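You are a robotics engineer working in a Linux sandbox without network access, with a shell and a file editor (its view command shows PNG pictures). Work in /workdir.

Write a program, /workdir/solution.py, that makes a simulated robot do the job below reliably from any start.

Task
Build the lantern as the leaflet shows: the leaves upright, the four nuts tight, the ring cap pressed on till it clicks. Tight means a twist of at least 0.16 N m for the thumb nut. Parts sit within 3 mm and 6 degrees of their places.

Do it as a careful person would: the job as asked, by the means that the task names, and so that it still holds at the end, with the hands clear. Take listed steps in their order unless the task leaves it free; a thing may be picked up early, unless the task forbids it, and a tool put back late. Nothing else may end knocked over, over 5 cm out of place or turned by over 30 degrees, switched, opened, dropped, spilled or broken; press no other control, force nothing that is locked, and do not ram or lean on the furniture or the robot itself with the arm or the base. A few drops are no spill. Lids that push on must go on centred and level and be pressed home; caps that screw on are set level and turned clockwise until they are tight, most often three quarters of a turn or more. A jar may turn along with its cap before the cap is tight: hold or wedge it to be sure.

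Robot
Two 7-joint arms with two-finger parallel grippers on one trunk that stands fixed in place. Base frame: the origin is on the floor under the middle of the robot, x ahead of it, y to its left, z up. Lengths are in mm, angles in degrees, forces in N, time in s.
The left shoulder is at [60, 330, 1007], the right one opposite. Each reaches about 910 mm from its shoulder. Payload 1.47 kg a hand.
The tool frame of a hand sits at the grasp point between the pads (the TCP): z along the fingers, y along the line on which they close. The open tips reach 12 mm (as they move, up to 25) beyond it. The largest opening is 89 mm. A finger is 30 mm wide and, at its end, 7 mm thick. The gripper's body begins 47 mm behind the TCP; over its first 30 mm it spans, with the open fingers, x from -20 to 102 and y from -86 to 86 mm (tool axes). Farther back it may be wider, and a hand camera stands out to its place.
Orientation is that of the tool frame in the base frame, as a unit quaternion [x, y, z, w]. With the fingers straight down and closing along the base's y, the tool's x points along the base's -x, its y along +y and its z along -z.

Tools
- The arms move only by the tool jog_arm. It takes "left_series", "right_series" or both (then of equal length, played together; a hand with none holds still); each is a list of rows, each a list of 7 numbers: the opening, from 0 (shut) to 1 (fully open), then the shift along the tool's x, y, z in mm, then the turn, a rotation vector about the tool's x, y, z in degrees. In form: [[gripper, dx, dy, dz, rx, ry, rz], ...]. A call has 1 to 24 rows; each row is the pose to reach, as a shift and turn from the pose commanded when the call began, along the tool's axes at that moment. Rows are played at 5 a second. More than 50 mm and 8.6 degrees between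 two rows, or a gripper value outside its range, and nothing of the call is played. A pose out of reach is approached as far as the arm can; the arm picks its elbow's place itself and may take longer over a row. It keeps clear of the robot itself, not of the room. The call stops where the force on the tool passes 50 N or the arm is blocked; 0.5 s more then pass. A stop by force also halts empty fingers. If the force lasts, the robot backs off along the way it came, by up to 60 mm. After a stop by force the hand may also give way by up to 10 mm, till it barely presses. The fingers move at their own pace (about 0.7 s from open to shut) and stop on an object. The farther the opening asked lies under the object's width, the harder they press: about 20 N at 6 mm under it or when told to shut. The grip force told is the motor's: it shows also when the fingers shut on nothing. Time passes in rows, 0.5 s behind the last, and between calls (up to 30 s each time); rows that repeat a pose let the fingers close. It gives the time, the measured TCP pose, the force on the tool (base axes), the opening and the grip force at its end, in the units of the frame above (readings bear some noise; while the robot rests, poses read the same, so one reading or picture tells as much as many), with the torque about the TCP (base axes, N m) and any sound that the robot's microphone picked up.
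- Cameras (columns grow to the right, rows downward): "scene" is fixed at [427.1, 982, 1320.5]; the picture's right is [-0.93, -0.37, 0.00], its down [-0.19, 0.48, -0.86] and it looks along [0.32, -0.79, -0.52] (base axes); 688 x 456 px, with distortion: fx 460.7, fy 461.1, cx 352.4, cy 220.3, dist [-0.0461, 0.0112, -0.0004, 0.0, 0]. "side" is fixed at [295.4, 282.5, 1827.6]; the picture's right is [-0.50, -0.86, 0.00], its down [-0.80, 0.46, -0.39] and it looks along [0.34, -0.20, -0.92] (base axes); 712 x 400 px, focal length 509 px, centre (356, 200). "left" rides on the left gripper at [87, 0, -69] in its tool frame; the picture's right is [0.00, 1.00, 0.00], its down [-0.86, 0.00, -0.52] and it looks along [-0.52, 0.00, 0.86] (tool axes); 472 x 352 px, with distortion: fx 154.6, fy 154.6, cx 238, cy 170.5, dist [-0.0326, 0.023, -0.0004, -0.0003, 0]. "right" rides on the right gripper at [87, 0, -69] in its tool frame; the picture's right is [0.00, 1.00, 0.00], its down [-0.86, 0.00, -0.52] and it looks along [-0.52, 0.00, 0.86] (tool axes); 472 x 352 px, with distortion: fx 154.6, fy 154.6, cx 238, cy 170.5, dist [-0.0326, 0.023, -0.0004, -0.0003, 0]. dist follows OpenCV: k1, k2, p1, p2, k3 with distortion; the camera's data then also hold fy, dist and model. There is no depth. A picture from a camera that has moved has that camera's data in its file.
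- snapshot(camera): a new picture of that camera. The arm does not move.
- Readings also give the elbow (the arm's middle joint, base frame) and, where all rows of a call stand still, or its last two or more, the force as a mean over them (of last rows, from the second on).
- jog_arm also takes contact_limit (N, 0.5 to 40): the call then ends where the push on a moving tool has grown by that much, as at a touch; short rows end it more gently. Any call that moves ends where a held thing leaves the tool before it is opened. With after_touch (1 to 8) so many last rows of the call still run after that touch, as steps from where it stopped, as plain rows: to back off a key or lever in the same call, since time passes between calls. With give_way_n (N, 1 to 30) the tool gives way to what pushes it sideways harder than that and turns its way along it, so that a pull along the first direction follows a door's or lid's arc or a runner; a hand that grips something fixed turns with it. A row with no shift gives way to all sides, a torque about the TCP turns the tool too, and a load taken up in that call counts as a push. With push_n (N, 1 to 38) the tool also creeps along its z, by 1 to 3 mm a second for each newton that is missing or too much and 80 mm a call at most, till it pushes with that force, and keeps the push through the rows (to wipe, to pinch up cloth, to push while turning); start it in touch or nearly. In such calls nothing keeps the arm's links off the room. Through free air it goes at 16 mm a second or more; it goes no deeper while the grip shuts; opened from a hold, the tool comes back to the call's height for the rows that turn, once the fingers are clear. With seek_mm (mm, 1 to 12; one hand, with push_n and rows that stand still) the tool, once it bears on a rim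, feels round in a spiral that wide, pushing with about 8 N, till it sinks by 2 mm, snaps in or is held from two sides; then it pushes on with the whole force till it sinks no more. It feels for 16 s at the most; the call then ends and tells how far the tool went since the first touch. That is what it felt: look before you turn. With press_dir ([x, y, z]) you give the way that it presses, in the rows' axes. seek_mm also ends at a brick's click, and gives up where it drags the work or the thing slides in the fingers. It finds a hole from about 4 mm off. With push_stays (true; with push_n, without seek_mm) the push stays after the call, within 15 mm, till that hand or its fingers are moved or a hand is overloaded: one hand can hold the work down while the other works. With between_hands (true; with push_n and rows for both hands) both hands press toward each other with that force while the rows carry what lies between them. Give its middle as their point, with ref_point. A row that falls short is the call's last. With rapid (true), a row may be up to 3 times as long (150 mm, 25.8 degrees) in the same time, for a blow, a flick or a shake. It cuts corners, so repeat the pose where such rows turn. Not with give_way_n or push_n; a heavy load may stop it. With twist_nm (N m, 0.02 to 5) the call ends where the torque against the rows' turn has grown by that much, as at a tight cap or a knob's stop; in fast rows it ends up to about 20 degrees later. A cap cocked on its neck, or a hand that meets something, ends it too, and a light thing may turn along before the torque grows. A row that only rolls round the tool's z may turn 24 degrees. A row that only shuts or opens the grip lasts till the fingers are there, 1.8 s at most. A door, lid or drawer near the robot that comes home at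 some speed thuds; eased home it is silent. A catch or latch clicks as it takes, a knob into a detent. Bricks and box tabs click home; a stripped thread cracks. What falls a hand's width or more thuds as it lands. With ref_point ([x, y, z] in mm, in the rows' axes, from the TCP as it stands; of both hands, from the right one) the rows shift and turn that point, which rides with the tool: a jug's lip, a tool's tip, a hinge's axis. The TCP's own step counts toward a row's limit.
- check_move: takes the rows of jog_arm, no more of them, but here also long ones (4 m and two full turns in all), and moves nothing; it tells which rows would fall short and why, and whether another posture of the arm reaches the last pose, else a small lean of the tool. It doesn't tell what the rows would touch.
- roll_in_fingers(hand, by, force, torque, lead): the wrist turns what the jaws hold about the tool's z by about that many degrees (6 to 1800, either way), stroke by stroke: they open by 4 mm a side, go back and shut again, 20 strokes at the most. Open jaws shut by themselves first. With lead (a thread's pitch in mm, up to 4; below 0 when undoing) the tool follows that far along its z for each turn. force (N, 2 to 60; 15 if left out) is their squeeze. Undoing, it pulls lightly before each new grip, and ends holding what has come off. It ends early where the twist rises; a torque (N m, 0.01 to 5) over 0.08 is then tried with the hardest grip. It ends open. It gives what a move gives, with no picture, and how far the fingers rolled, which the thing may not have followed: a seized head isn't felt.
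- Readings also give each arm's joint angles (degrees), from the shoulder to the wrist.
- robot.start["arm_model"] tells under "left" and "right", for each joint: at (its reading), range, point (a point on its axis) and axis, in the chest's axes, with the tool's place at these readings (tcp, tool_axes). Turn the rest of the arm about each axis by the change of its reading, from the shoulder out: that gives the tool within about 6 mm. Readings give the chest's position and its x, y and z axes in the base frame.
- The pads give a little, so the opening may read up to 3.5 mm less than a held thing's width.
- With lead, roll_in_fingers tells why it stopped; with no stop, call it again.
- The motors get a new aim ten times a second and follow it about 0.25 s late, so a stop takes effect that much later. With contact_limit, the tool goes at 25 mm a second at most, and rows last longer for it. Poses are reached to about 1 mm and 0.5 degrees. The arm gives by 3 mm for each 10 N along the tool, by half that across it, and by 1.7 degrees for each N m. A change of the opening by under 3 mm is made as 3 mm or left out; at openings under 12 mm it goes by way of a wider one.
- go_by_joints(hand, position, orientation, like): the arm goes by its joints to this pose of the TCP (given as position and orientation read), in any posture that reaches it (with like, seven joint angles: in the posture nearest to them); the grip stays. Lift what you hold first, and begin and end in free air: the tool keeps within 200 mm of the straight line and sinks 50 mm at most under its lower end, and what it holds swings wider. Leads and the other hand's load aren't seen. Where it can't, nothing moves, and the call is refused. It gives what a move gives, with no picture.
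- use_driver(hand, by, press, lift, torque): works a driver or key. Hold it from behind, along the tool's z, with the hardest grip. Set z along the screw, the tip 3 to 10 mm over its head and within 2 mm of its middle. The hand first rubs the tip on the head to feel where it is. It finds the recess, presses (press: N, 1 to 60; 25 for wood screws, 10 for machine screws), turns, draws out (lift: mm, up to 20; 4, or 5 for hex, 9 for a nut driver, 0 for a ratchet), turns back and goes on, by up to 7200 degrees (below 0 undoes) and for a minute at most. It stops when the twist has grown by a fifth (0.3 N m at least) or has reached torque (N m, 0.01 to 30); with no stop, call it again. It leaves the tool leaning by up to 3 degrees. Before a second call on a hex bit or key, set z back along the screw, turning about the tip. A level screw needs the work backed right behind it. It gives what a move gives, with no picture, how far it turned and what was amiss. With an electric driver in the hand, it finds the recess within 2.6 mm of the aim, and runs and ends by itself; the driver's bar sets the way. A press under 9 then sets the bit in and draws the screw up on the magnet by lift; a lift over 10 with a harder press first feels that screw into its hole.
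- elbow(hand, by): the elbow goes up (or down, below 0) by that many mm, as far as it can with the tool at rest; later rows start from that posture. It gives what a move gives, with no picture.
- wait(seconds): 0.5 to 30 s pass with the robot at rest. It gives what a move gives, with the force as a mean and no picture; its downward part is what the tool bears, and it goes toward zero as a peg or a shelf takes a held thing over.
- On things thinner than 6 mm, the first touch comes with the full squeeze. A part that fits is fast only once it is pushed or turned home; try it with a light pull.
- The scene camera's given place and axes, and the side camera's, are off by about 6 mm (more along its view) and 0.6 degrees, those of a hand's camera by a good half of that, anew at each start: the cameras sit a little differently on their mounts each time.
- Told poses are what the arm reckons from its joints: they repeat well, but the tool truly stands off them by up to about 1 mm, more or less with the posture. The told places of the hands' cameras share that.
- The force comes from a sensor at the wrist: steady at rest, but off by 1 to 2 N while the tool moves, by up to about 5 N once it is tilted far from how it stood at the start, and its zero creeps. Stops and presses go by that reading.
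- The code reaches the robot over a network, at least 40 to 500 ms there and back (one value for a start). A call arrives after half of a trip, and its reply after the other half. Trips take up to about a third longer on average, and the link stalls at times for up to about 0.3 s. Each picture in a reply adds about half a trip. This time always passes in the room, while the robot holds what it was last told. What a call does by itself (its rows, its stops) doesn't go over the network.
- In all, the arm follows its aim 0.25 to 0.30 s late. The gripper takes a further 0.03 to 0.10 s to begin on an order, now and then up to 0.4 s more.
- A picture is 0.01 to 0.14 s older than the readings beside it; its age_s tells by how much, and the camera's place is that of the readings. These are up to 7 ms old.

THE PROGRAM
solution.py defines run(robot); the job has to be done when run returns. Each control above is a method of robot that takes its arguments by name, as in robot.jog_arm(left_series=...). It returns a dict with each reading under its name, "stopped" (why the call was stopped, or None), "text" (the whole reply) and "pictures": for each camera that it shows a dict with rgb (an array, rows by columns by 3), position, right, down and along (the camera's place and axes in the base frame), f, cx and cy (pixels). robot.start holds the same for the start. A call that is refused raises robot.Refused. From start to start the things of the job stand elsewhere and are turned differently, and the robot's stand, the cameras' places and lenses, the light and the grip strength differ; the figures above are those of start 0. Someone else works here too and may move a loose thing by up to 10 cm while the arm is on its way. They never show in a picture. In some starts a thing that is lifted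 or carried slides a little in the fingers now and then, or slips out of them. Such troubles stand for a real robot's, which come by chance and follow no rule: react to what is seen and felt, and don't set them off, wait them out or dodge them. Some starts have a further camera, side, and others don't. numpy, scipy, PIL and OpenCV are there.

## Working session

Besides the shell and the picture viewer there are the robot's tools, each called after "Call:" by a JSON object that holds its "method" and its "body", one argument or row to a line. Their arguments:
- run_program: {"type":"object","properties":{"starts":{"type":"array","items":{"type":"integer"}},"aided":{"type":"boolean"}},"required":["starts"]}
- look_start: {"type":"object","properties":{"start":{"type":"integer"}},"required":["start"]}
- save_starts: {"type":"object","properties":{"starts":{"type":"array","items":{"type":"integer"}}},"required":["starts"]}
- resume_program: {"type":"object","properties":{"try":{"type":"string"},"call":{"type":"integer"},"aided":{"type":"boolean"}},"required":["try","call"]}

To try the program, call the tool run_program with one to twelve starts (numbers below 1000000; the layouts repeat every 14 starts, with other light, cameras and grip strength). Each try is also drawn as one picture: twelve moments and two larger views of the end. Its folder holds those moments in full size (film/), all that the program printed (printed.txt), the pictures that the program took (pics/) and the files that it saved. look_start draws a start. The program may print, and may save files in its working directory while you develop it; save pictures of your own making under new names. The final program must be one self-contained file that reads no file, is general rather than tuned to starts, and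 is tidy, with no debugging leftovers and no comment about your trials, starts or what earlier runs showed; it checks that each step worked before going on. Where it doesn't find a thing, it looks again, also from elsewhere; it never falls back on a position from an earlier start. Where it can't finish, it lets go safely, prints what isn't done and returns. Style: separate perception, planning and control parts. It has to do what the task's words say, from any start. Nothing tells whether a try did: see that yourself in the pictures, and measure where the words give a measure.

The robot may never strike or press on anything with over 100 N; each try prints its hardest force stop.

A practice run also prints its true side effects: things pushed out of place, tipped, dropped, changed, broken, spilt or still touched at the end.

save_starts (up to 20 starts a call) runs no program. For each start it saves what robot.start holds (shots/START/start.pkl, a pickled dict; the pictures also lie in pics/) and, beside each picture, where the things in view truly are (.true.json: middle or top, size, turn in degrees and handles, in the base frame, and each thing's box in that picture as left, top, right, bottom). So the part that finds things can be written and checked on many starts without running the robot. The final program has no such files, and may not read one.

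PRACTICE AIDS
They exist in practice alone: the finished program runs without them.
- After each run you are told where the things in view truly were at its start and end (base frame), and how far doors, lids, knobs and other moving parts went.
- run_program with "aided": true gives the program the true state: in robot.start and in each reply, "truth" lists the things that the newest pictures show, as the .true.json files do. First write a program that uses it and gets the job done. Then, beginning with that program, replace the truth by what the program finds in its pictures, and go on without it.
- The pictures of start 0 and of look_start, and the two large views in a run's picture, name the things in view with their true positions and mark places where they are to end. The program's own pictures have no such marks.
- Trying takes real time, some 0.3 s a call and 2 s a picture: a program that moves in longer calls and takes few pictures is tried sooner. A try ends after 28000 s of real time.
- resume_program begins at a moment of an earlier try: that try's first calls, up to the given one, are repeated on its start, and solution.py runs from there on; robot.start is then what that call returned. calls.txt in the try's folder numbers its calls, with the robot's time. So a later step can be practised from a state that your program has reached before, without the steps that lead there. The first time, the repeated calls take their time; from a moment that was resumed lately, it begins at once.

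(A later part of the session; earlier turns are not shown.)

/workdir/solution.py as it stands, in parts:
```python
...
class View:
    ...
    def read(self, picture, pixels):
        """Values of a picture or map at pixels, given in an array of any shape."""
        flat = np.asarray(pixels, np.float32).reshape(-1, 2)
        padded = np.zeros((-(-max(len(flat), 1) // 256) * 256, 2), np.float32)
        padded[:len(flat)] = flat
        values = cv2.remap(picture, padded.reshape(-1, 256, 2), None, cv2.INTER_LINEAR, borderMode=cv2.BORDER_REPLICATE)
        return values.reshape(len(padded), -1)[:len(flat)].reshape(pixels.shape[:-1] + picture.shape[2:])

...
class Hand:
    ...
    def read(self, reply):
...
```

View /workdir/runs/039_start138/film.png

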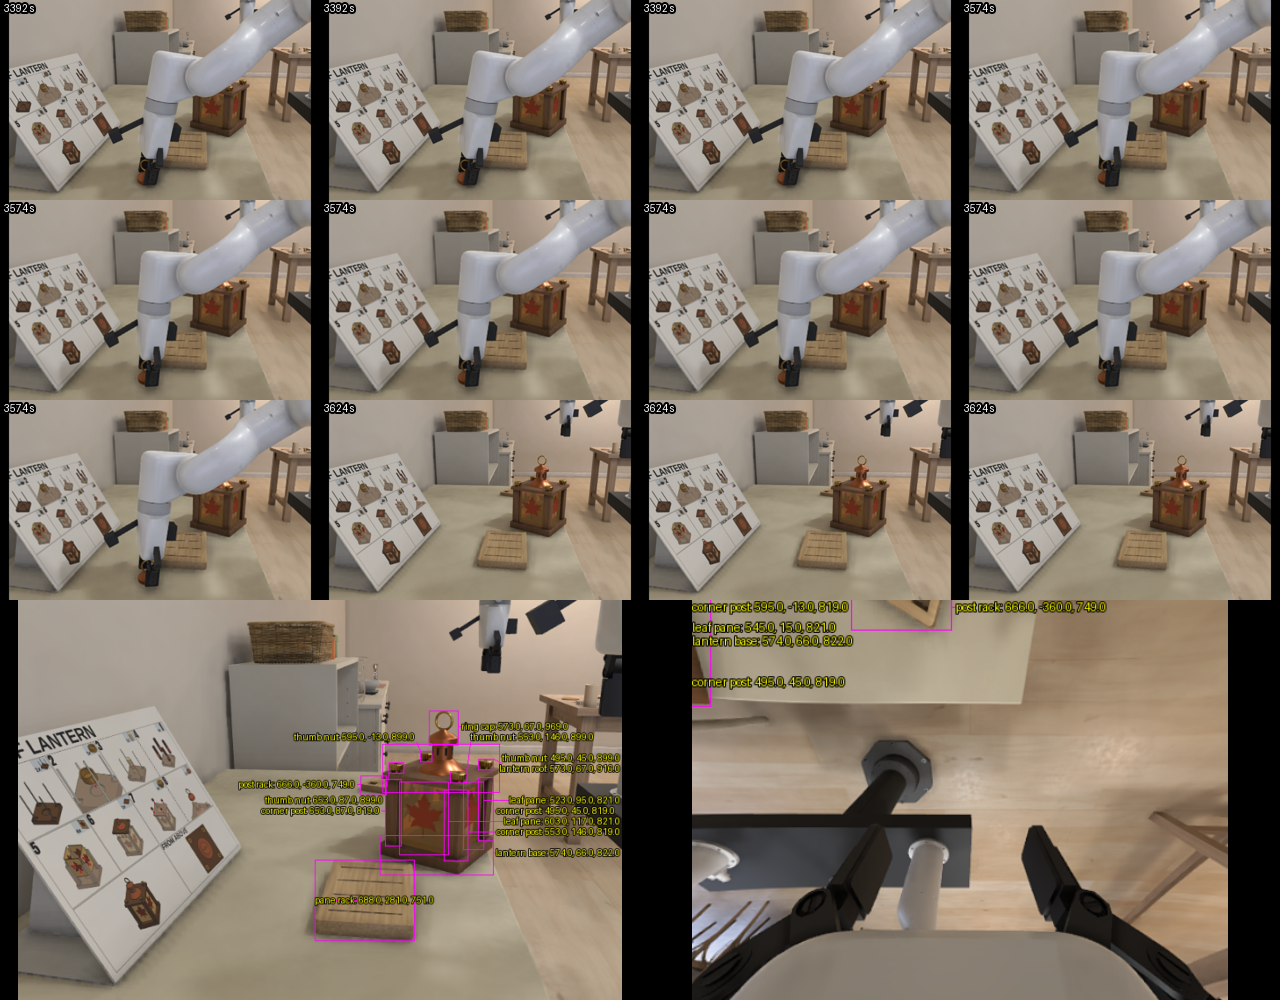

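Call:
{"method": "run_program", "body": {
  "starts": [150,151,152,153,154,155,156,157,158,159,160]
}}

```text
start 150: the program ran to its end; ended at 2443 s after 815 calls; force stops 0; side effects: none; picture: runs/040_start150/film.png
truly, at the start (base frame, mm): lantern base middle [718.0, 135.0, 822.0], turned -179.0 degrees; candle dish middle [540.0, 126.0, 750.0], turned -157.0 degrees; lantern candle middle [689.0, 530.0, 778.0], turned 168.0 degrees; corner post middle [718.0, -298.0, 808.0], turned 79.0 degrees; leaf pane middle [680.0, 411.0, 805.0], turned 0.0 degrees; corner post middle [706.0, -362.0, 808.0], turned 79.0 degrees; leaf pane middle [680.0, 363.0, 805.0], turned 0.0 degrees; corner post middle [791.0, -311.0, 808.0], turned 79.0 degrees; leaf pane middle [680.0, 315.0, 805.0], turned 0.0 degrees; corner post middle [779.0, -376.0, 808.0], turned 79.0 degrees; leaf pane middle [680.0, 267.0, 805.0], turned 0.0 degrees; lantern roof middle [641.0, -100.0, 774.0], turned -91.0 degrees; ring cap middle [578.0, 498.0, 767.0], turned 14.0 degrees; thumb nut middle [524.0, 1.0, 748.0], turned -164.0 degrees; thumb nut middle [578.0, 34.0, 748.0], turned 1.0 degrees; thumb nut middle [771.0, -146.0, 748.0], turned 107.0 degrees
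truly, at the end (base frame, mm): lantern base middle [596.0, 120.0, 822.0], turned 158.0 degrees; candle dish middle [596.0, 121.0, 767.0], turned -150.0 degrees; lantern candle middle [596.0, 122.0, 799.0], turned 131.0 degrees; corner post middle [520.0, 89.0, 819.0], turned -22.0 degrees; leaf pane middle [543.0, 143.0, 821.0], turned 68.0 degrees; corner post middle [564.0, 196.0, 819.0], turned -111.0 degrees; leaf pane middle [617.0, 174.0, 821.0], turned -22.0 degrees; corner post middle [628.0, 45.0, 819.0], turned 68.0 degrees; leaf pane middle [573.0, 67.0, 821.0], turned -22.0 degrees; corner post middle [671.0, 152.0, 819.0], turned 158.0 degrees; leaf pane middle [650.0, 98.0, 821.0], turned 68.0 degrees; lantern roof middle [597.0, 120.0, 916.0], turned -112.0 degrees; ring cap middle [597.0, 120.0, 969.0], turned -20.0 degrees; thumb nut middle [672.0, 153.0, 899.0], turned -157.0 degrees; thumb nut middle [521.0, 88.0, 899.0], turned -73.0 degrees; thumb nut middle [564.0, 196.0, 899.0], turned 61.0 degrees
The lantern is built.

start 151: the program ran to its end; ended at 2417 s after 775 calls; force stops 0; side effects: none; picture: runs/040_start151/film.png
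truly, at the start (base frame, mm): lantern base middle [799.0, 147.0, 822.0], turned 0.0 degrees; candle dish middle [543.0, 138.0, 750.0], turned 79.0 degrees; lantern candle middle [599.0, 386.0, 778.0], turned -65.0 degrees; corner post middle [530.0, -160.0, 808.0], turned 98.0 degrees; leaf pane middle [752.0, 470.0, 805.0], turned -11.0 degrees; corner post middle [540.0, -225.0, 808.0], turned 98.0 degrees; leaf pane middle [744.0, 423.0, 805.0], turned -11.0 degrees; corner post middle [604.0, -149.0, 808.0], turned 98.0 degrees; leaf pane middle [735.0, 376.0, 805.0], turned -11.0 degrees; corner post middle [613.0, -215.0, 808.0], turned 98.0 degrees; leaf pane middle [726.0, 329.0, 805.0], turned -11.0 degrees; lantern roof middle [897.0, -91.0, 774.0], turned 170.0 degrees; ring cap middle [629.0, 602.0, 767.0], turned 88.0 degrees; thumb nut middle [679.0, 242.0, 748.0], turned 92.0 degrees; thumb nut middle [546.0, 65.0, 748.0], turned 166.0 degrees; thumb nut middle [592.0, 220.0, 748.0], turned -64.0 degrees
truly, at the end (base frame, mm): lantern base middle [581.0, 29.0, 822.0], turned -13.0 degrees; candle dish middle [582.0, 29.0, 767.0], turned 84.0 degrees; lantern candle middle [582.0, 30.0, 799.0], turned -138.0 degrees; corner post middle [625.0, -40.0, 819.0], turned 77.0 degrees; leaf pane middle [638.0, 17.0, 821.0], turned -103.0 degrees; corner post middle [512.0, -15.0, 819.0], turned -13.0 degrees; leaf pane middle [568.0, -28.0, 821.0], turned -12.0 degrees; corner post middle [651.0, 73.0, 819.0], turned 167.0 degrees; leaf pane middle [595.0, 86.0, 821.0], turned -13.0 degrees; corner post middle [537.0, 98.0, 819.0], turned -102.0 degrees; leaf pane middle [524.0, 41.0, 821.0], turned -103.0 degrees; lantern roof middle [581.0,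 29.0, 916.0], turned 168.0 degrees; ring cap middle [581.0, 29.0, 969.0], turned -13.0 degrees; thumb nut middle [537.0, 98.0, 899.0], turned 58.0 degrees; thumb nut middle [512.0, -15.0, 899.0], turned 125.0 degrees; thumb nut middle [650.0, 73.0, 899.0], turned -90.0 degrees
The lantern is built.

start 152: the program ran to its end; ended at 5289 s after 1367 calls; force stops 0; side effects: ln post0 on the floor; picture: runs/040_start152/film.png
truly, at the start (base frame, mm): lantern base middle [692.0, 62.0, 822.0], turned -98.0 degrees; candle dish middle [851.0, 144.0, 750.0], turned -71.0 degrees; lantern candle middle [577.0, 233.0, 778.0], turned 31.0 degrees; corner post middle [647.0, -315.0, 808.0], turned 65.0 degrees; leaf pane middle [690.0, 352.0, 805.0], turned -1.0 degrees; corner post middle [619.0, -375.0, 808.0], turned 65.0 degrees; leaf pane middle [689.0, 304.0, 805.0], turned -1.0 degrees; corner post middle [714.0, -346.0, 808.0], turned 65.0 degrees; leaf pane middle [688.0, 256.0, 805.0], turned -1.0 degrees; corner post middle [686.0, -406.0, 808.0], turned 65.0 degrees; leaf pane middle [687.0, 208.0, 805.0], turned -1.0 degrees; lantern roof middle [630.0, -170.0, 774.0], turned -90.0 degrees; ring cap middle [769.0, 439.0, 767.0], turned -12.0 degrees; thumb nut middle [516.0, -110.0, 748.0], turned -59.0 degrees; thumb nut middle [829.0, -35.0, 748.0], turned -49.0 degrees; thumb nut middle [542.0, -3.0, 748.0], turned 116.0 degrees
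truly, at the end (base frame, mm): lantern base middle [575.0, 65.0, 822.0], turned -120.0 degrees; candle dish middle [575.0, 65.0, 767.0], turned -82.0 degrees; lantern candle middle [574.0, 65.0, 799.0], turned 166.0 degrees; corner post middle [269.0, -150.0, 12.0], turned 61.0 degrees; leaf pane middle [690.0, 352.0, 805.0], turned -1.0 degrees; corner post middle [596.0, -15.0, 819.0], turned 60.0 degrees; leaf pane middle [689.0, 304.0, 805.0], turned -1.0 degrees; corner post middle [555.0, 144.0, 819.0], turned -120.0 degrees; leaf pane middle [688.0, 256.0, 805.0], turned -1.0 degrees; corner post middle [496.0, 44.0, 819.0], turned -31.0 degrees; leaf pane middle [687.0, 208.0, 805.0], turned -1.0 degrees; lantern roof middle [630.0, -170.0, 774.0], turned -90.0 degrees; ring cap middle [769.0, 439.0, 767.0], turned -12.0 degrees; thumb nut middle [516.0, -110.0, 748.0], turned -59.0 degrees; thumb nut middle [829.0, -35.0, 748.0], turned -49.0 degrees; thumb nut middle [570.0, 405.0, 748.0], turned 175.0 degrees
Looking again, since the post has left the fingers.
Looking again, since the post has left the fingers.
Looking again, since no post is to be found.
Looking again, since no post is to be found.
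Looking again, since no post is to be found.
Looking again, since no post is to be found.
Looking again, since no post is to be found.
Stopped: the post isn't where it was. Not mounted: 1 x post, 4 x pane, 1 x roof, 4 x nut, 1 x cap.

start 153: the program ran to its end; ended at 2776 s after 811 calls; force stops 0; side effects: none; picture: runs/040_start153/film.png
truly, at the start (base frame, mm): lantern base middle [830.0, 13.0, 822.0], turned 129.0 degrees; candle dish middle [594.0, 23.0, 750.0], turned -85.0 degrees; lantern candle middle [633.0, 332.0, 778.0], turned 174.0 degrees; corner post middle [586.0, -398.0, 808.0], turned 102.0 degrees; leaf pane middle [776.0, 370.0, 805.0], turned -13.0 degrees; corner post middle [600.0, -463.0, 808.0], turned 102.0 degrees; leaf pane middle [765.0, 323.0, 805.0], turned -13.0 degrees; corner post middle [659.0, -383.0, 808.0], turned 102.0 degrees; leaf pane middle [754.0, 276.0, 805.0], turned -13.0 degrees; corner post middle [672.0, -448.0, 808.0], turned 102.0 degrees; leaf pane middle [744.0, 230.0, 805.0], turned -13.0 degrees; lantern roof middle [697.0, -211.0, 774.0], turned -102.0 degrees; ring cap middle [672.0, 467.0, 767.0], turned 153.0 degrees; thumb nut middle [634.0, 178.0, 748.0], turned 145.0 degrees; thumb nut middle [685.0, 32.0, 748.0], turned 167.0 degrees; thumb nut middle [585.0, 103.0, 748.0], turned -75.0 degrees
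truly, at the end (base frame, mm): lantern base middle [601.0, 96.0, 822.0], turned 117.0 degrees; candle dish middle [601.0, 97.0, 767.0], turned -88.0 degrees; lantern candle middle [601.0, 98.0, 799.0], turned -3.0 degrees; corner post middle [575.0, 18.0, 819.0], turned 27.0 degrees; leaf pane middle [652.0, 121.0, 821.0], turned -63.0 degrees; corner post middle [679.0, 70.0, 819.0], turned 117.0 degrees; leaf pane middle [549.0, 70.0, 822.0], turned -63.0 degrees; corner post middle [523.0, 121.0, 819.0], turned -64.0 degrees; leaf pane middle [627.0, 44.0, 821.0], turned 27.0 degrees; corner post middle [626.0, 174.0, 819.0], turned -154.0 degrees; leaf pane middle [575.0, 148.0, 821.0], turned 27.0 degrees; lantern roof middle [601.0, 96.0, 916.0], turned -63.0 degrees; ring cap middle [601.0, 96.0, 969.0], turned 115.0 degrees; thumb nut middle [626.0, 174.0, 899.0], turned 136.0 degrees; thumb nut middle [679.0, 71.0, 899.0], turned 120.0 degrees; thumb nut middle [523.0, 122.0, 899.0], turned -41.0 degrees
Looking again, since the nut has left the fingers.
The lantern is built.

start 154: the program ran to its end; ended at 3433 s after 1183 calls; force stops 0; side effects: none; picture: runs/040_start154/film.png
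truly, at the start (base frame, mm): lantern base middle [777.0, 70.0, 822.0], turned 174.0 degrees; candle dish middle [630.0, 553.0, 750.0], turned 82.0 degrees; lantern candle middle [540.0, 83.0, 778.0], turned -55.0 degrees; corner post middle [597.0, -260.0, 808.0], turned 68.0 degrees; leaf pane middle [697.0, 452.0, 805.0], turned -3.0 degrees; corner post middle [572.0, -321.0, 808.0], turned 68.0 degrees; leaf pane middle [694.0, 404.0, 805.0], turned -3.0 degrees; corner post middle [665.0, -288.0, 808.0], turned 68.0 degrees; leaf pane middle [691.0, 356.0, 805.0], turned -3.0 degrees; corner post middle [641.0, -349.0, 808.0], turned 68.0 degrees; leaf pane middle [688.0, 308.0, 805.0], turned -3.0 degrees; lantern roof middle [638.0, -131.0, 774.0], turned -93.0 degrees; ring cap middle [732.0, 220.0, 767.0], turned 34.0 degrees; thumb nut middle [860.0, 219.0, 748.0], turned -4.0 degrees; thumb nut middle [581.0, 206.0, 748.0], turned 79.0 degrees; thumb nut middle [605.0, 32.0, 748.0], turned 179.0 degrees
truly, at the end (base frame, mm): lantern base middle [597.0, 130.0, 822.0], turned 132.0 degrees; candle dish middle [597.0, 131.0, 767.0], turned -3.0 degrees; lantern candle middle [597.0, 130.0, 799.0], turned -75.0 degrees; corner post middle [601.0, 212.0, 819.0], turned -139.0 degrees; leaf pane middle [558.0, 173.0, 821.0], turned 42.0 degrees; corner post middle [515.0, 135.0, 819.0], turned -49.0 degrees; leaf pane middle [640.0, 168.0, 821.0], turned -48.0 degrees; corner post middle [679.0, 126.0, 819.0], turned 131.0 degrees; leaf pane middle [636.0, 87.0, 821.0], turned 42.0 degrees; corner post middle [592.0, 48.0, 819.0], turned 42.0 degrees; leaf pane middle [553.0, 91.0, 821.0], turned -48.0 degrees; lantern roof middle [597.0, 131.0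, 916.0], turned -48.0 degrees; ring cap middle [597.0, 131.0, 969.0], turned -50.0 degrees; thumb nut middle [679.0, 126.0, 899.0], turned -122.0 degrees; thumb nut middle [601.0, 212.0, 899.0], turned 36.0 degrees; thumb nut middle [515.0, 135.0, 899.0], turned 26.0 degrees
Looking again, since the nut isn't where it was.
Looking again, since the dish has left the fingers.
Looking again, since the nut has left the fingers.
Looking again, since the nut has left the fingers.
Looking again, since the nut isn't where it was.
The lantern is built.

start 155: the program ran to its end; ended at 2429 s after 773 calls; force stops 0; side effects: none; picture: runs/040_start155/film.png
truly, at the start (base frame, mm): lantern base middle [716.0, 207.0, 822.0], turned -170.0 degrees; candle dish middle [616.0, 603.0, 750.0], turned -146.0 degrees; lantern candle middle [510.0, 205.0, 778.0], turned -144.0 degrees; corner post middle [686.0, -229.0, 808.0], turned 103.0 degrees; leaf pane middle [736.0, 563.0, 805.0], turned 3.0 degrees; corner post middle [701.0, -293.0, 808.0], turned 103.0 degrees; leaf pane middle [738.0, 515.0, 805.0], turned 3.0 degrees; corner post middle [758.0, -212.0, 808.0], turned 103.0 degrees; leaf pane middle [740.0, 467.0, 805.0], turned 3.0 degrees; corner post middle [773.0, -277.0, 808.0], turned 103.0 degrees; leaf pane middle [742.0, 419.0, 805.0], turned 3.0 degrees; lantern roof middle [741.0, -65.0, 774.0], turned -96.0 degrees; ring cap middle [551.0, 500.0, 767.0], turned 60.0 degrees; thumb nut middle [588.0, 291.0, 748.0], turned -49.0 degrees; thumb nut middle [599.0, 139.0, 748.0], turned -95.0 degrees; thumb nut middle [553.0, 118.0, 748.0], turned 99.0 degrees
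truly, at the end (base frame, mm): lantern base middle [585.0, 150.0, 822.0], turned 170.0 degrees; candle dish middle [584.0, 149.0, 767.0], turned 175.0 degrees; lantern candle middle [585.0, 150.0, 799.0], turned -142.0 degrees; corner post middle [518.0, 102.0, 819.0], turned -10.0 degrees; leaf pane middle [575.0, 92.0, 821.0], turned -10.0 degrees; corner post middle [537.0, 217.0, 819.0], turned -100.0 degrees; leaf pane middle [594.0, 207.0, 821.0], turned -10.0 degrees; corner post middle [651.0, 197.0, 819.0], turned 169.0 degrees; leaf pane middle [641.0, 140.0, 821.0], turned -99.0 degrees; corner post middle [632.0, 83.0, 819.0], turned 81.0 degrees; leaf pane middle [528.0, 160.0, 821.0], turned -100.0 degrees; lantern roof middle [585.0, 150.0, 916.0], turned -100.0 degrees; ring cap middle [585.0, 150.0, 969.0], turned -9.0 degrees; thumb nut middle [632.0, 83.0, 899.0], turned -115.0 degrees; thumb nut middle [537.0, 217.0, 899.0], turned 56.0 degrees; thumb nut middle [518.0, 102.0, 899.0], turned 64.0 degrees
The lantern is built.

start 156: the program ran to its end; ended at 2571 s after 832 calls; force stops 0; side effects: none; picture: runs/040_start156/film.png
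truly, at the start (base frame, mm): lantern base middle [795.0, -19.0, 822.0], turned 47.0 degrees; candle dish middle [634.0, 96.0, 750.0], turned -124.0 degrees; lantern candle middle [579.0, 283.0, 778.0], turned -100.0 degrees; corner post middle [577.0, -408.0, 808.0], turned 115.0 degrees; leaf pane middle [689.0, 365.0, 805.0], turned 12.0 degrees; corner post middle [605.0, -468.0, 808.0], turned 115.0 degrees; leaf pane middle [699.0, 318.0, 805.0], turned 12.0 degrees; corner post middle [643.0, -377.0, 808.0], turned 115.0 degrees; leaf pane middle [710.0, 271.0, 805.0], turned 12.0 degrees; corner post middle [672.0, -436.0, 808.0], turned 115.0 degrees; leaf pane middle [720.0, 224.0, 805.0], turned 12.0 degrees; lantern roof middle [590.0, -207.0, 774.0], turned -91.0 degrees; ring cap middle [569.0, 373.0, 767.0], turned 173.0 degrees; thumb nut middle [517.0, -33.0, 748.0], turned 109.0 degrees; thumb nut middle [655.0, 22.0, 748.0], turned 151.0 degrees; thumb nut middle [532.0, 75.0, 748.0], turned 102.0 degrees
truly, at the end (base frame, mm): lantern base middle [580.0, 68.0, 822.0], turned 28.0 degrees; candle dish middle [580.0, 68.0, 767.0], turned -169.0 degrees; lantern candle middle [580.0, 68.0, 799.0], turned -28.0 degrees; corner post middle [556.0, -10.0, 819.0], turned 29.0 degrees; leaf pane middle [552.0, 119.0, 821.0], turned 28.0 degrees; corner post middle [658.0, 44.0, 819.0], turned 117.0 degrees; leaf pane middle [606.0, 17.0, 821.0], turned 28.0 degrees; corner post middle [501.0, 92.0, 819.0], turned -62.0 degrees; leaf pane middle [528.0, 41.0, 821.0], turned -62.0 degrees; corner post middle [604.0, 146.0, 819.0], turned -152.0 degrees; leaf pane middle [632.0, 95.0, 821.0], turned -62.0 degrees; lantern roof middle [580.0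, 68.0, 916.0], turned -62.0 degrees; ring cap middle [580.0, 68.0, 969.0], turned 118.0 degrees; thumb nut middle [604.0, 146.0, 899.0], turned -39.0 degrees; thumb nut middle [556.0, -10.0, 899.0], turned 36.0 degrees; thumb nut middle [502.0, 92.0, 899.0], turned 78.0 degrees
The lantern is built.

start 157: the program ran to its end; ended at 2815 s after 859 calls; force stops 0; side effects: none; picture: runs/040_start157/film.png
truly, at the start (base frame, mm): lantern base middle [752.0, 56.0, 822.0], turned 45.0 degrees; candle dish middle [567.0, 81.0, 750.0], turned -83.0 degrees; lantern candle middle [599.0, 147.0, 778.0], turned 1.0 degrees; corner post middle [614.0, -376.0, 808.0], turned 86.0 degrees; leaf pane middle [683.0, 369.0, 805.0], turned -1.0 degrees; corner post middle [609.0, -442.0, 808.0], turned 86.0 degrees; leaf pane middle [682.0, 321.0, 805.0], turned -1.0 degrees; corner post middle [688.0, -381.0, 808.0], turned 86.0 degrees; leaf pane middle [682.0, 273.0, 805.0], turned -1.0 degrees; corner post middle [683.0, -447.0, 808.0], turned 86.0 degrees; leaf pane middle [681.0, 225.0, 805.0], turned -1.0 degrees; lantern roof middle [620.0, -233.0, 774.0], turned -83.0 degrees; ring cap middle [557.0, 340.0, 767.0], turned 76.0 degrees; thumb nut middle [577.0, -45.0, 748.0], turned 65.0 degrees; thumb nut middle [536.0, -112.0, 748.0], turned -54.0 degrees; thumb nut middle [645.0, -90.0, 748.0], turned -104.0 degrees
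truly, at the end (base frame, mm): lantern base middle [586.0, 49.0, 822.0], turned 48.0 degrees; candle dish middle [585.0, 49.0, 767.0], turned 10.0 degrees; lantern candle middle [585.0, 49.0, 799.0], turned -41.0 degrees; corner post middle [582.0, 131.0, 819.0], turned -132.0 degrees; leaf pane middle [546.0, 6.0, 821.0], turned -43.0 degrees; corner post middle [589.0, -33.0, 819.0], turned 48.0 degrees; leaf pane middle [543.0, 88.0, 821.0], turned 47.0 degrees; corner post middle [667.0, 53.0, 819.0], turned 139.0 degrees; leaf pane middle [629.0, 9.0, 821.0], turned 48.0 degrees; corner post middle [503.0, 46.0, 819.0], turned -42.0 degrees; leaf pane middle [624.0, 91.0, 821.0], turned -43.0 degrees; lantern roof middle [586.0, 49.0, 916.0], turned -42.0 degrees; ring cap middle [586.0, 49.0, 969.0], turned 50.0 degrees; thumb nut middle [589.0, -33.0, 899.0], turned 27.0 degrees; thumb nut middle [582.0, 131.0, 899.0], turned 24.0 degrees; thumb nut middle [667.0, 53.0, 899.0], turned -114.0 degrees
Looking again, since the nut has left the fingers.
The lantern is built.

start 158: the program ran to its end; ended at 2505 s after 756 calls; force stops 0; side effects: none; picture: runs/040_start158/film.png
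truly, at the start (base frame, mm): lantern base middle [787.0, 31.0, 822.0], turned -33.0 degrees; candle dish middle [511.0, 160.0, 750.0], turned 10.0 degrees; lantern candle middle [708.0, 453.0, 778.0], turned 122.0 degrees; corner post middle [617.0, -406.0, 808.0], turned 99.0 degrees; leaf pane middle [671.0, 346.0, 805.0], turned -11.0 degrees; corner post middle [627.0, -471.0, 808.0], turned 99.0 degrees; leaf pane middle [662.0, 299.0, 805.0], turned -11.0 degrees; corner post middle [691.0, -394.0, 808.0], turned 99.0 degrees; leaf pane middle [653.0, 252.0, 805.0], turned -11.0 degrees; corner post middle [700.0, -460.0, 808.0], turned 99.0 degrees; leaf pane middle [643.0, 205.0, 805.0], turned -11.0 degrees; lantern roof middle [596.0, -224.0, 774.0], turned -89.0 degrees; ring cap middle [564.0, 520.0, 767.0], turned 99.0 degrees; thumb nut middle [610.0, 27.0, 748.0], turned 142.0 degrees; thumb nut middle [537.0, 41.0, 748.0], turned -133.0 degrees; thumb nut middle [759.0, -133.0, 748.0], turned 56.0 degrees
truly, at the end (base frame, mm): lantern base middle [574.0, 31.0, 822.0], turned -43.0 degrees; candle dish middle [574.0, 30.0, 767.0], turned -19.0 degrees; lantern candle middle [573.0, 30.0, 799.0], turned 64.0 degrees; corner post middle [577.0, -51.0, 819.0], turned 48.0 degrees; leaf pane middle [532.0, 71.0, 821.0], turned 47.0 degrees; corner post middle [571.0, 113.0, 819.0], turned -133.0 degrees; leaf pane middle [617.0, -8.0, 821.0], turned 47.0 degrees; corner post middle [492.0, 28.0, 819.0], turned -43.0 degrees; leaf pane middle [614.0, 73.0, 821.0], turned -43.0 degrees; corner post middle [656.0, 34.0, 819.0], turned 137.0 degrees; leaf pane middle [535.0, -11.0, 821.0], turned -43.0 degrees; lantern roof middle [574.0, 30.0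, 916.0], turned -43.0 degrees; ring cap middle [574.0, 30.0, 969.0], turned 48.0 degrees; thumb nut middle [577.0, -51.0, 899.0], turned 109.0 degrees; thumb nut middle [571.0, 113.0, 899.0], turned 129.0 degrees; thumb nut middle [656.0, 34.0, 899.0], turned 44.0 degrees
The lantern is built.

start 159: the program ran to its end; ended at 3380 s after 993 calls; force stops 0; side effects: none; picture: runs/040_start159/film.png
truly, at the start (base frame, mm): lantern base middle [708.0, 77.0, 822.0], turned 16.0 degrees; candle dish middle [881.0, 158.0, 750.0], turned -74.0 degrees; lantern candle middle [531.0, 595.0, 778.0], turned 158.0 degrees; corner post middle [682.0, -272.0, 808.0], turned 54.0 degrees; leaf pane middle [601.0, 439.0, 805.0], turned -6.0 degrees; corner post middle [643.0, -325.0, 808.0], turned 54.0 degrees; leaf pane middle [596.0, 391.0, 805.0], turned -6.0 degrees; corner post middle [741.0, -316.0, 808.0], turned 54.0 degrees; leaf pane middle [591.0, 343.0, 805.0], turned -6.0 degrees; corner post middle [702.0, -369.0, 808.0], turned 54.0 degrees; leaf pane middle [586.0, 296.0, 805.0], turned -6.0 degrees; lantern roof middle [624.0, -132.0, 774.0], turned -95.0 degrees; ring cap middle [614.0, 543.0, 767.0], turned -163.0 degrees; thumb nut middle [721.0, 361.0, 748.0], turned -53.0 degrees; thumb nut middle [533.0, 112.0, 748.0], turned 93.0 degrees; thumb nut middle [527.0, 8.0, 748.0], turned -23.0 degrees
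truly, at the end (base frame, mm): lantern base middle [594.0, 105.0, 822.0], turned 23.0 degrees; candle dish middle [594.0, 105.0, 767.0], turned -171.0 degrees; lantern candle middle [594.0, 105.0, 799.0], turned 62.0 degrees; corner post middle [518.0, 135.0, 819.0], turned -67.0 degrees; leaf pane middle [647.0, 127.0, 821.0], turned -66.0 degrees; corner post middle [624.0, 181.0, 819.0], turned -157.0 degrees; leaf pane middle [541.0, 82.0, 821.0], turned -67.0 degrees; corner post middle [671.0, 75.0, 819.0], turned 114.0 degrees; leaf pane middle [617.0, 52.0, 821.0], turned 24.0 degrees; corner post middle [564.0, 29.0, 819.0], turned 23.0 degrees; leaf pane middle [571.0, 159.0, 821.0], turned 23.0 degrees; lantern roof middle [594.0, 105.0, 916.0], turned -67.0 degrees; ring cap middle [594.0, 105.0, 969.0], turned 112.0 degrees; thumb nut middle [624.0, 182.0, 899.0], turned -84.0 degrees; thumb nut middle [564.0, 29.0, 899.0], turned 64.0 degrees; thumb nut middle [518.0, 135.0, 899.0], turned 20.0 degrees
Looking again, since the nut has left the fingers.
Looking again, since the nut isn't where it was.
Looking again, since the roof has left the fingers.
The lantern is built.

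start 160: the program ran to its end; ended at 2251 s after 730 calls; force stops 0; side effects: none; picture: runs/040_start160/film.png
truly, at the start (base frame, mm): lantern base middle [725.0, 140.0, 822.0], turned -74.0 degrees; candle dish middle [638.0, 295.0, 750.0], turned 79.0 degrees; lantern candle middle [564.0, 483.0, 778.0], turned -20.0 degrees; corner post middle [607.0, -240.0, 808.0], turned 96.0 degrees; leaf pane middle [679.0, 523.0, 805.0], turned 31.0 degrees; corner post middle [614.0, -305.0, 808.0], turned 96.0 degrees; leaf pane middle [703.0, 482.0, 805.0], turned 31.0 degrees; corner post middle [680.0, -232.0, 808.0], turned 96.0 degrees; leaf pane middle [728.0, 441.0, 805.0], turned 31.0 degrees; corner post middle [687.0, -297.0, 808.0], turned 96.0 degrees; leaf pane middle [753.0, 400.0, 805.0], turned 31.0 degrees; lantern roof middle [676.0, -98.0, 774.0], turned 82.0 degrees; ring cap middle [565.0, 629.0, 767.0], turned -81.0 degrees; thumb nut middle [508.0, 528.0, 748.0], turned -2.0 degrees; thumb nut middle [537.0, 227.0, 748.0], turned -57.0 degrees; thumb nut middle [570.0, 158.0, 748.0], turned 118.0 degrees
truly, at the end (base frame, mm): lantern base middle [595.0, 179.0, 822.0], turned -68.0 degrees; candle dish middle [594.0, 179.0, 767.0], turned 100.0 degrees; lantern candle middle [595.0, 179.0, 799.0], turned -73.0 degrees; corner post middle [627.0, 254.0, 819.0], turned -158.0 degrees; leaf pane middle [540.0, 157.0, 821.0], turned -69.0 degrees; corner post middle [520.0, 212.0, 819.0], turned -69.0 degrees; leaf pane middle [650.0, 200.0, 821.0], turned -68.0 degrees; corner post middle [670.0, 146.0, 819.0], turned 112.0 degrees; leaf pane middle [617.0, 125.0, 821.0], turned 22.0 degrees; corner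 post middle [562.0, 104.0, 819.0], turned 22.0 degrees; leaf pane middle [574.0, 233.0, 821.0], turned 21.0 degrees; lantern roof middle [594.0, 180.0, 916.0], turned 112.0 degrees; ring cap middle [594.0, 180.0, 969.0], turned -158.0 degrees; thumb nut middle [562.0, 104.0, 899.0], turned -117.0 degrees; thumb nut middle [519.0, 212.0, 899.0], turned 31.0 degrees; thumb nut middle [627.0, 255.0, 899.0], turned 126.0 degrees
The lantern is built.
```

View /workdir/runs/040_start152/film.png

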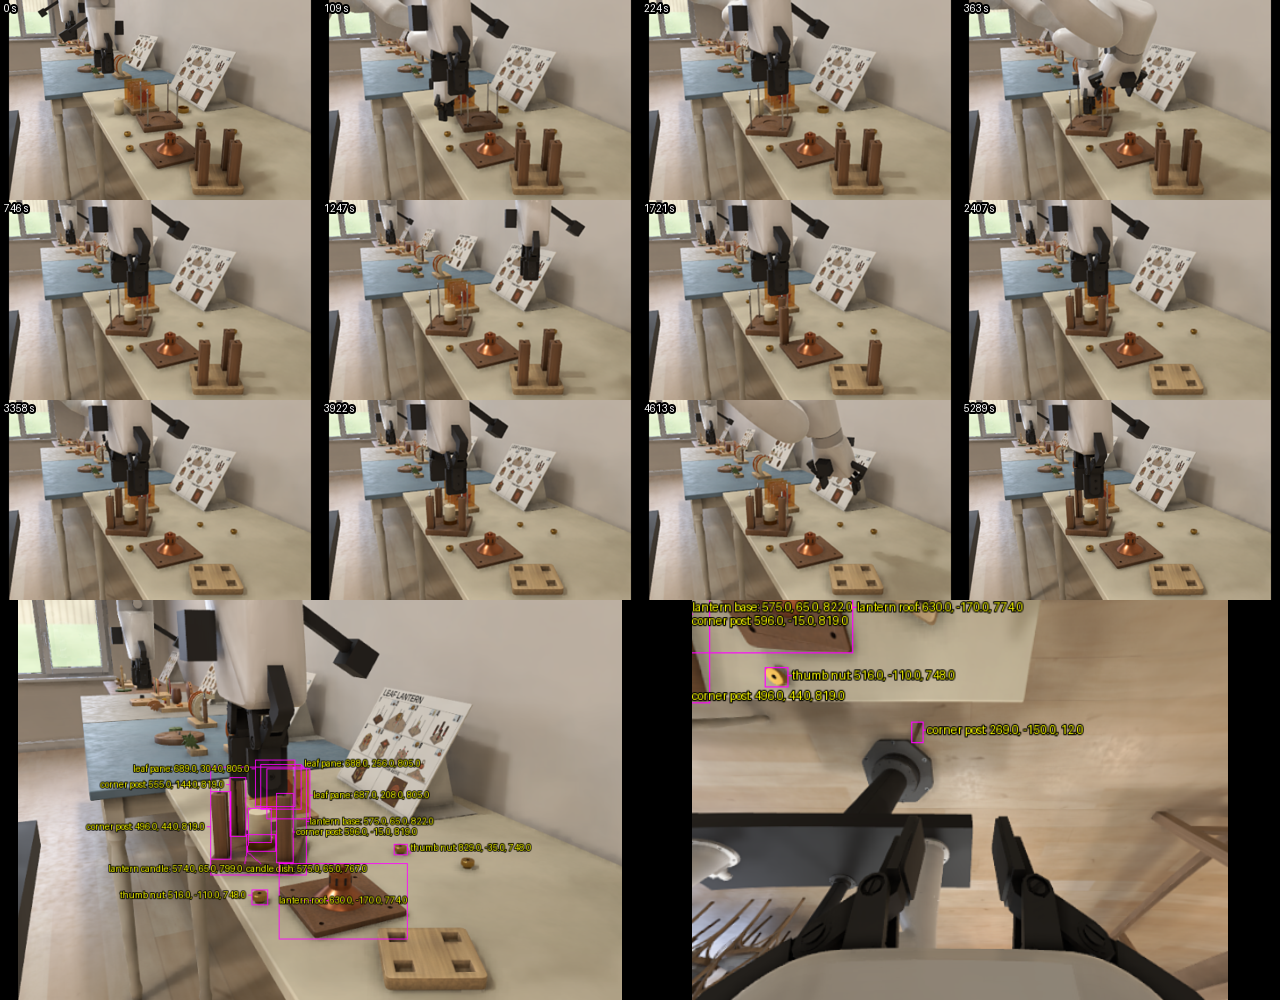

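View /workdir/runs/040_start159/film.png

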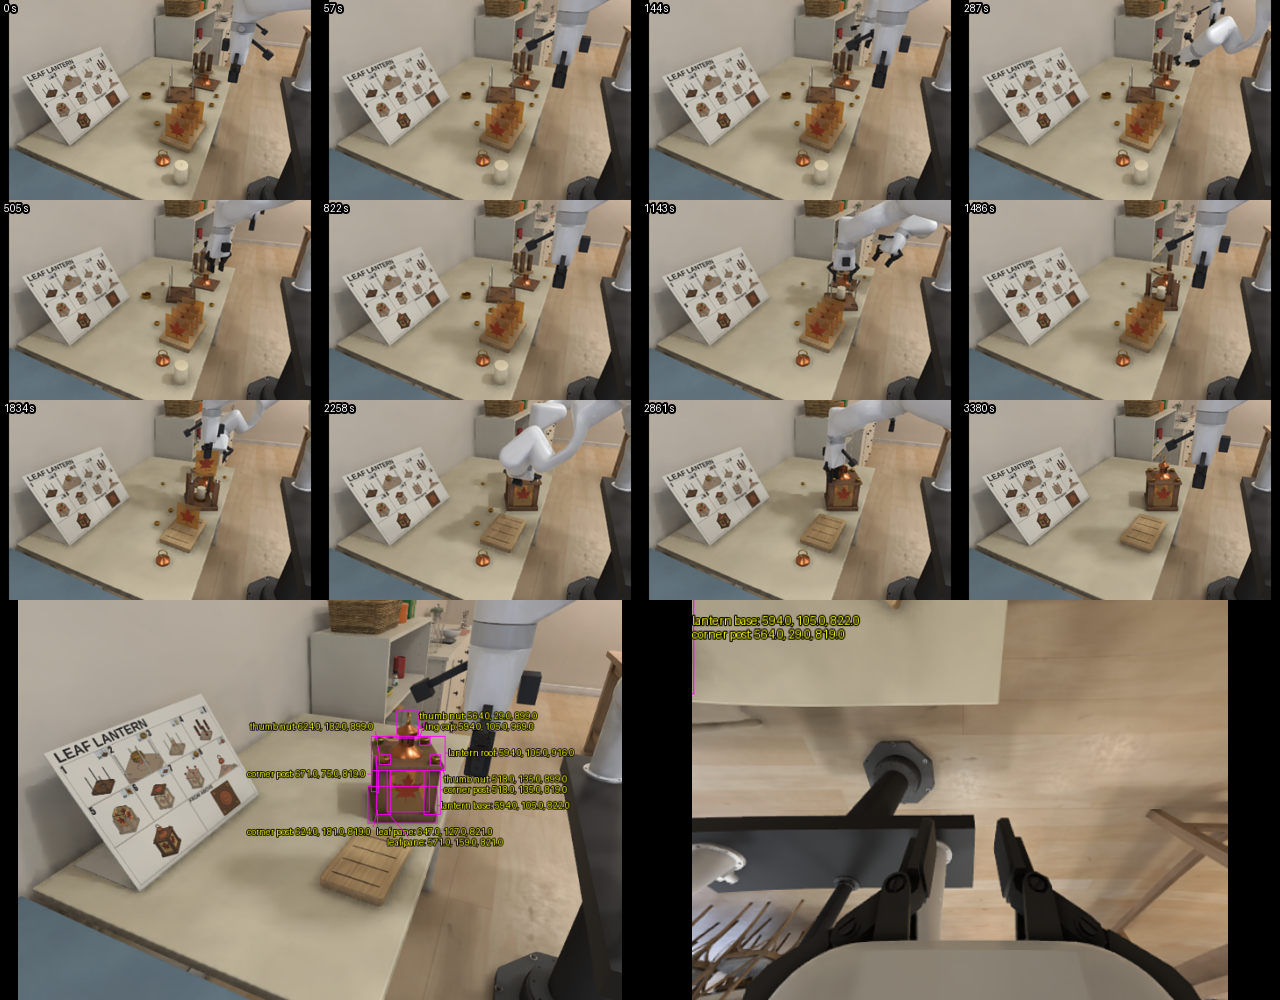

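```bash
cd /workdir && md5sum solution.py dev/old/solution_v12.py && wc -l solution.py && python -c "import ast;ast.parse(open('solution.py').read());print('parses')" && grep -nE "open\(|pickle|imwrite|np\.load|\"truth\"|'truth'" solution.py | head
```

```text
172458d7992969c5744c8241a06a909b  solution.py
172458d7992969c5744c8241a06a909b  dev/old/solution_v12.py
2766 solution.py
parses
```

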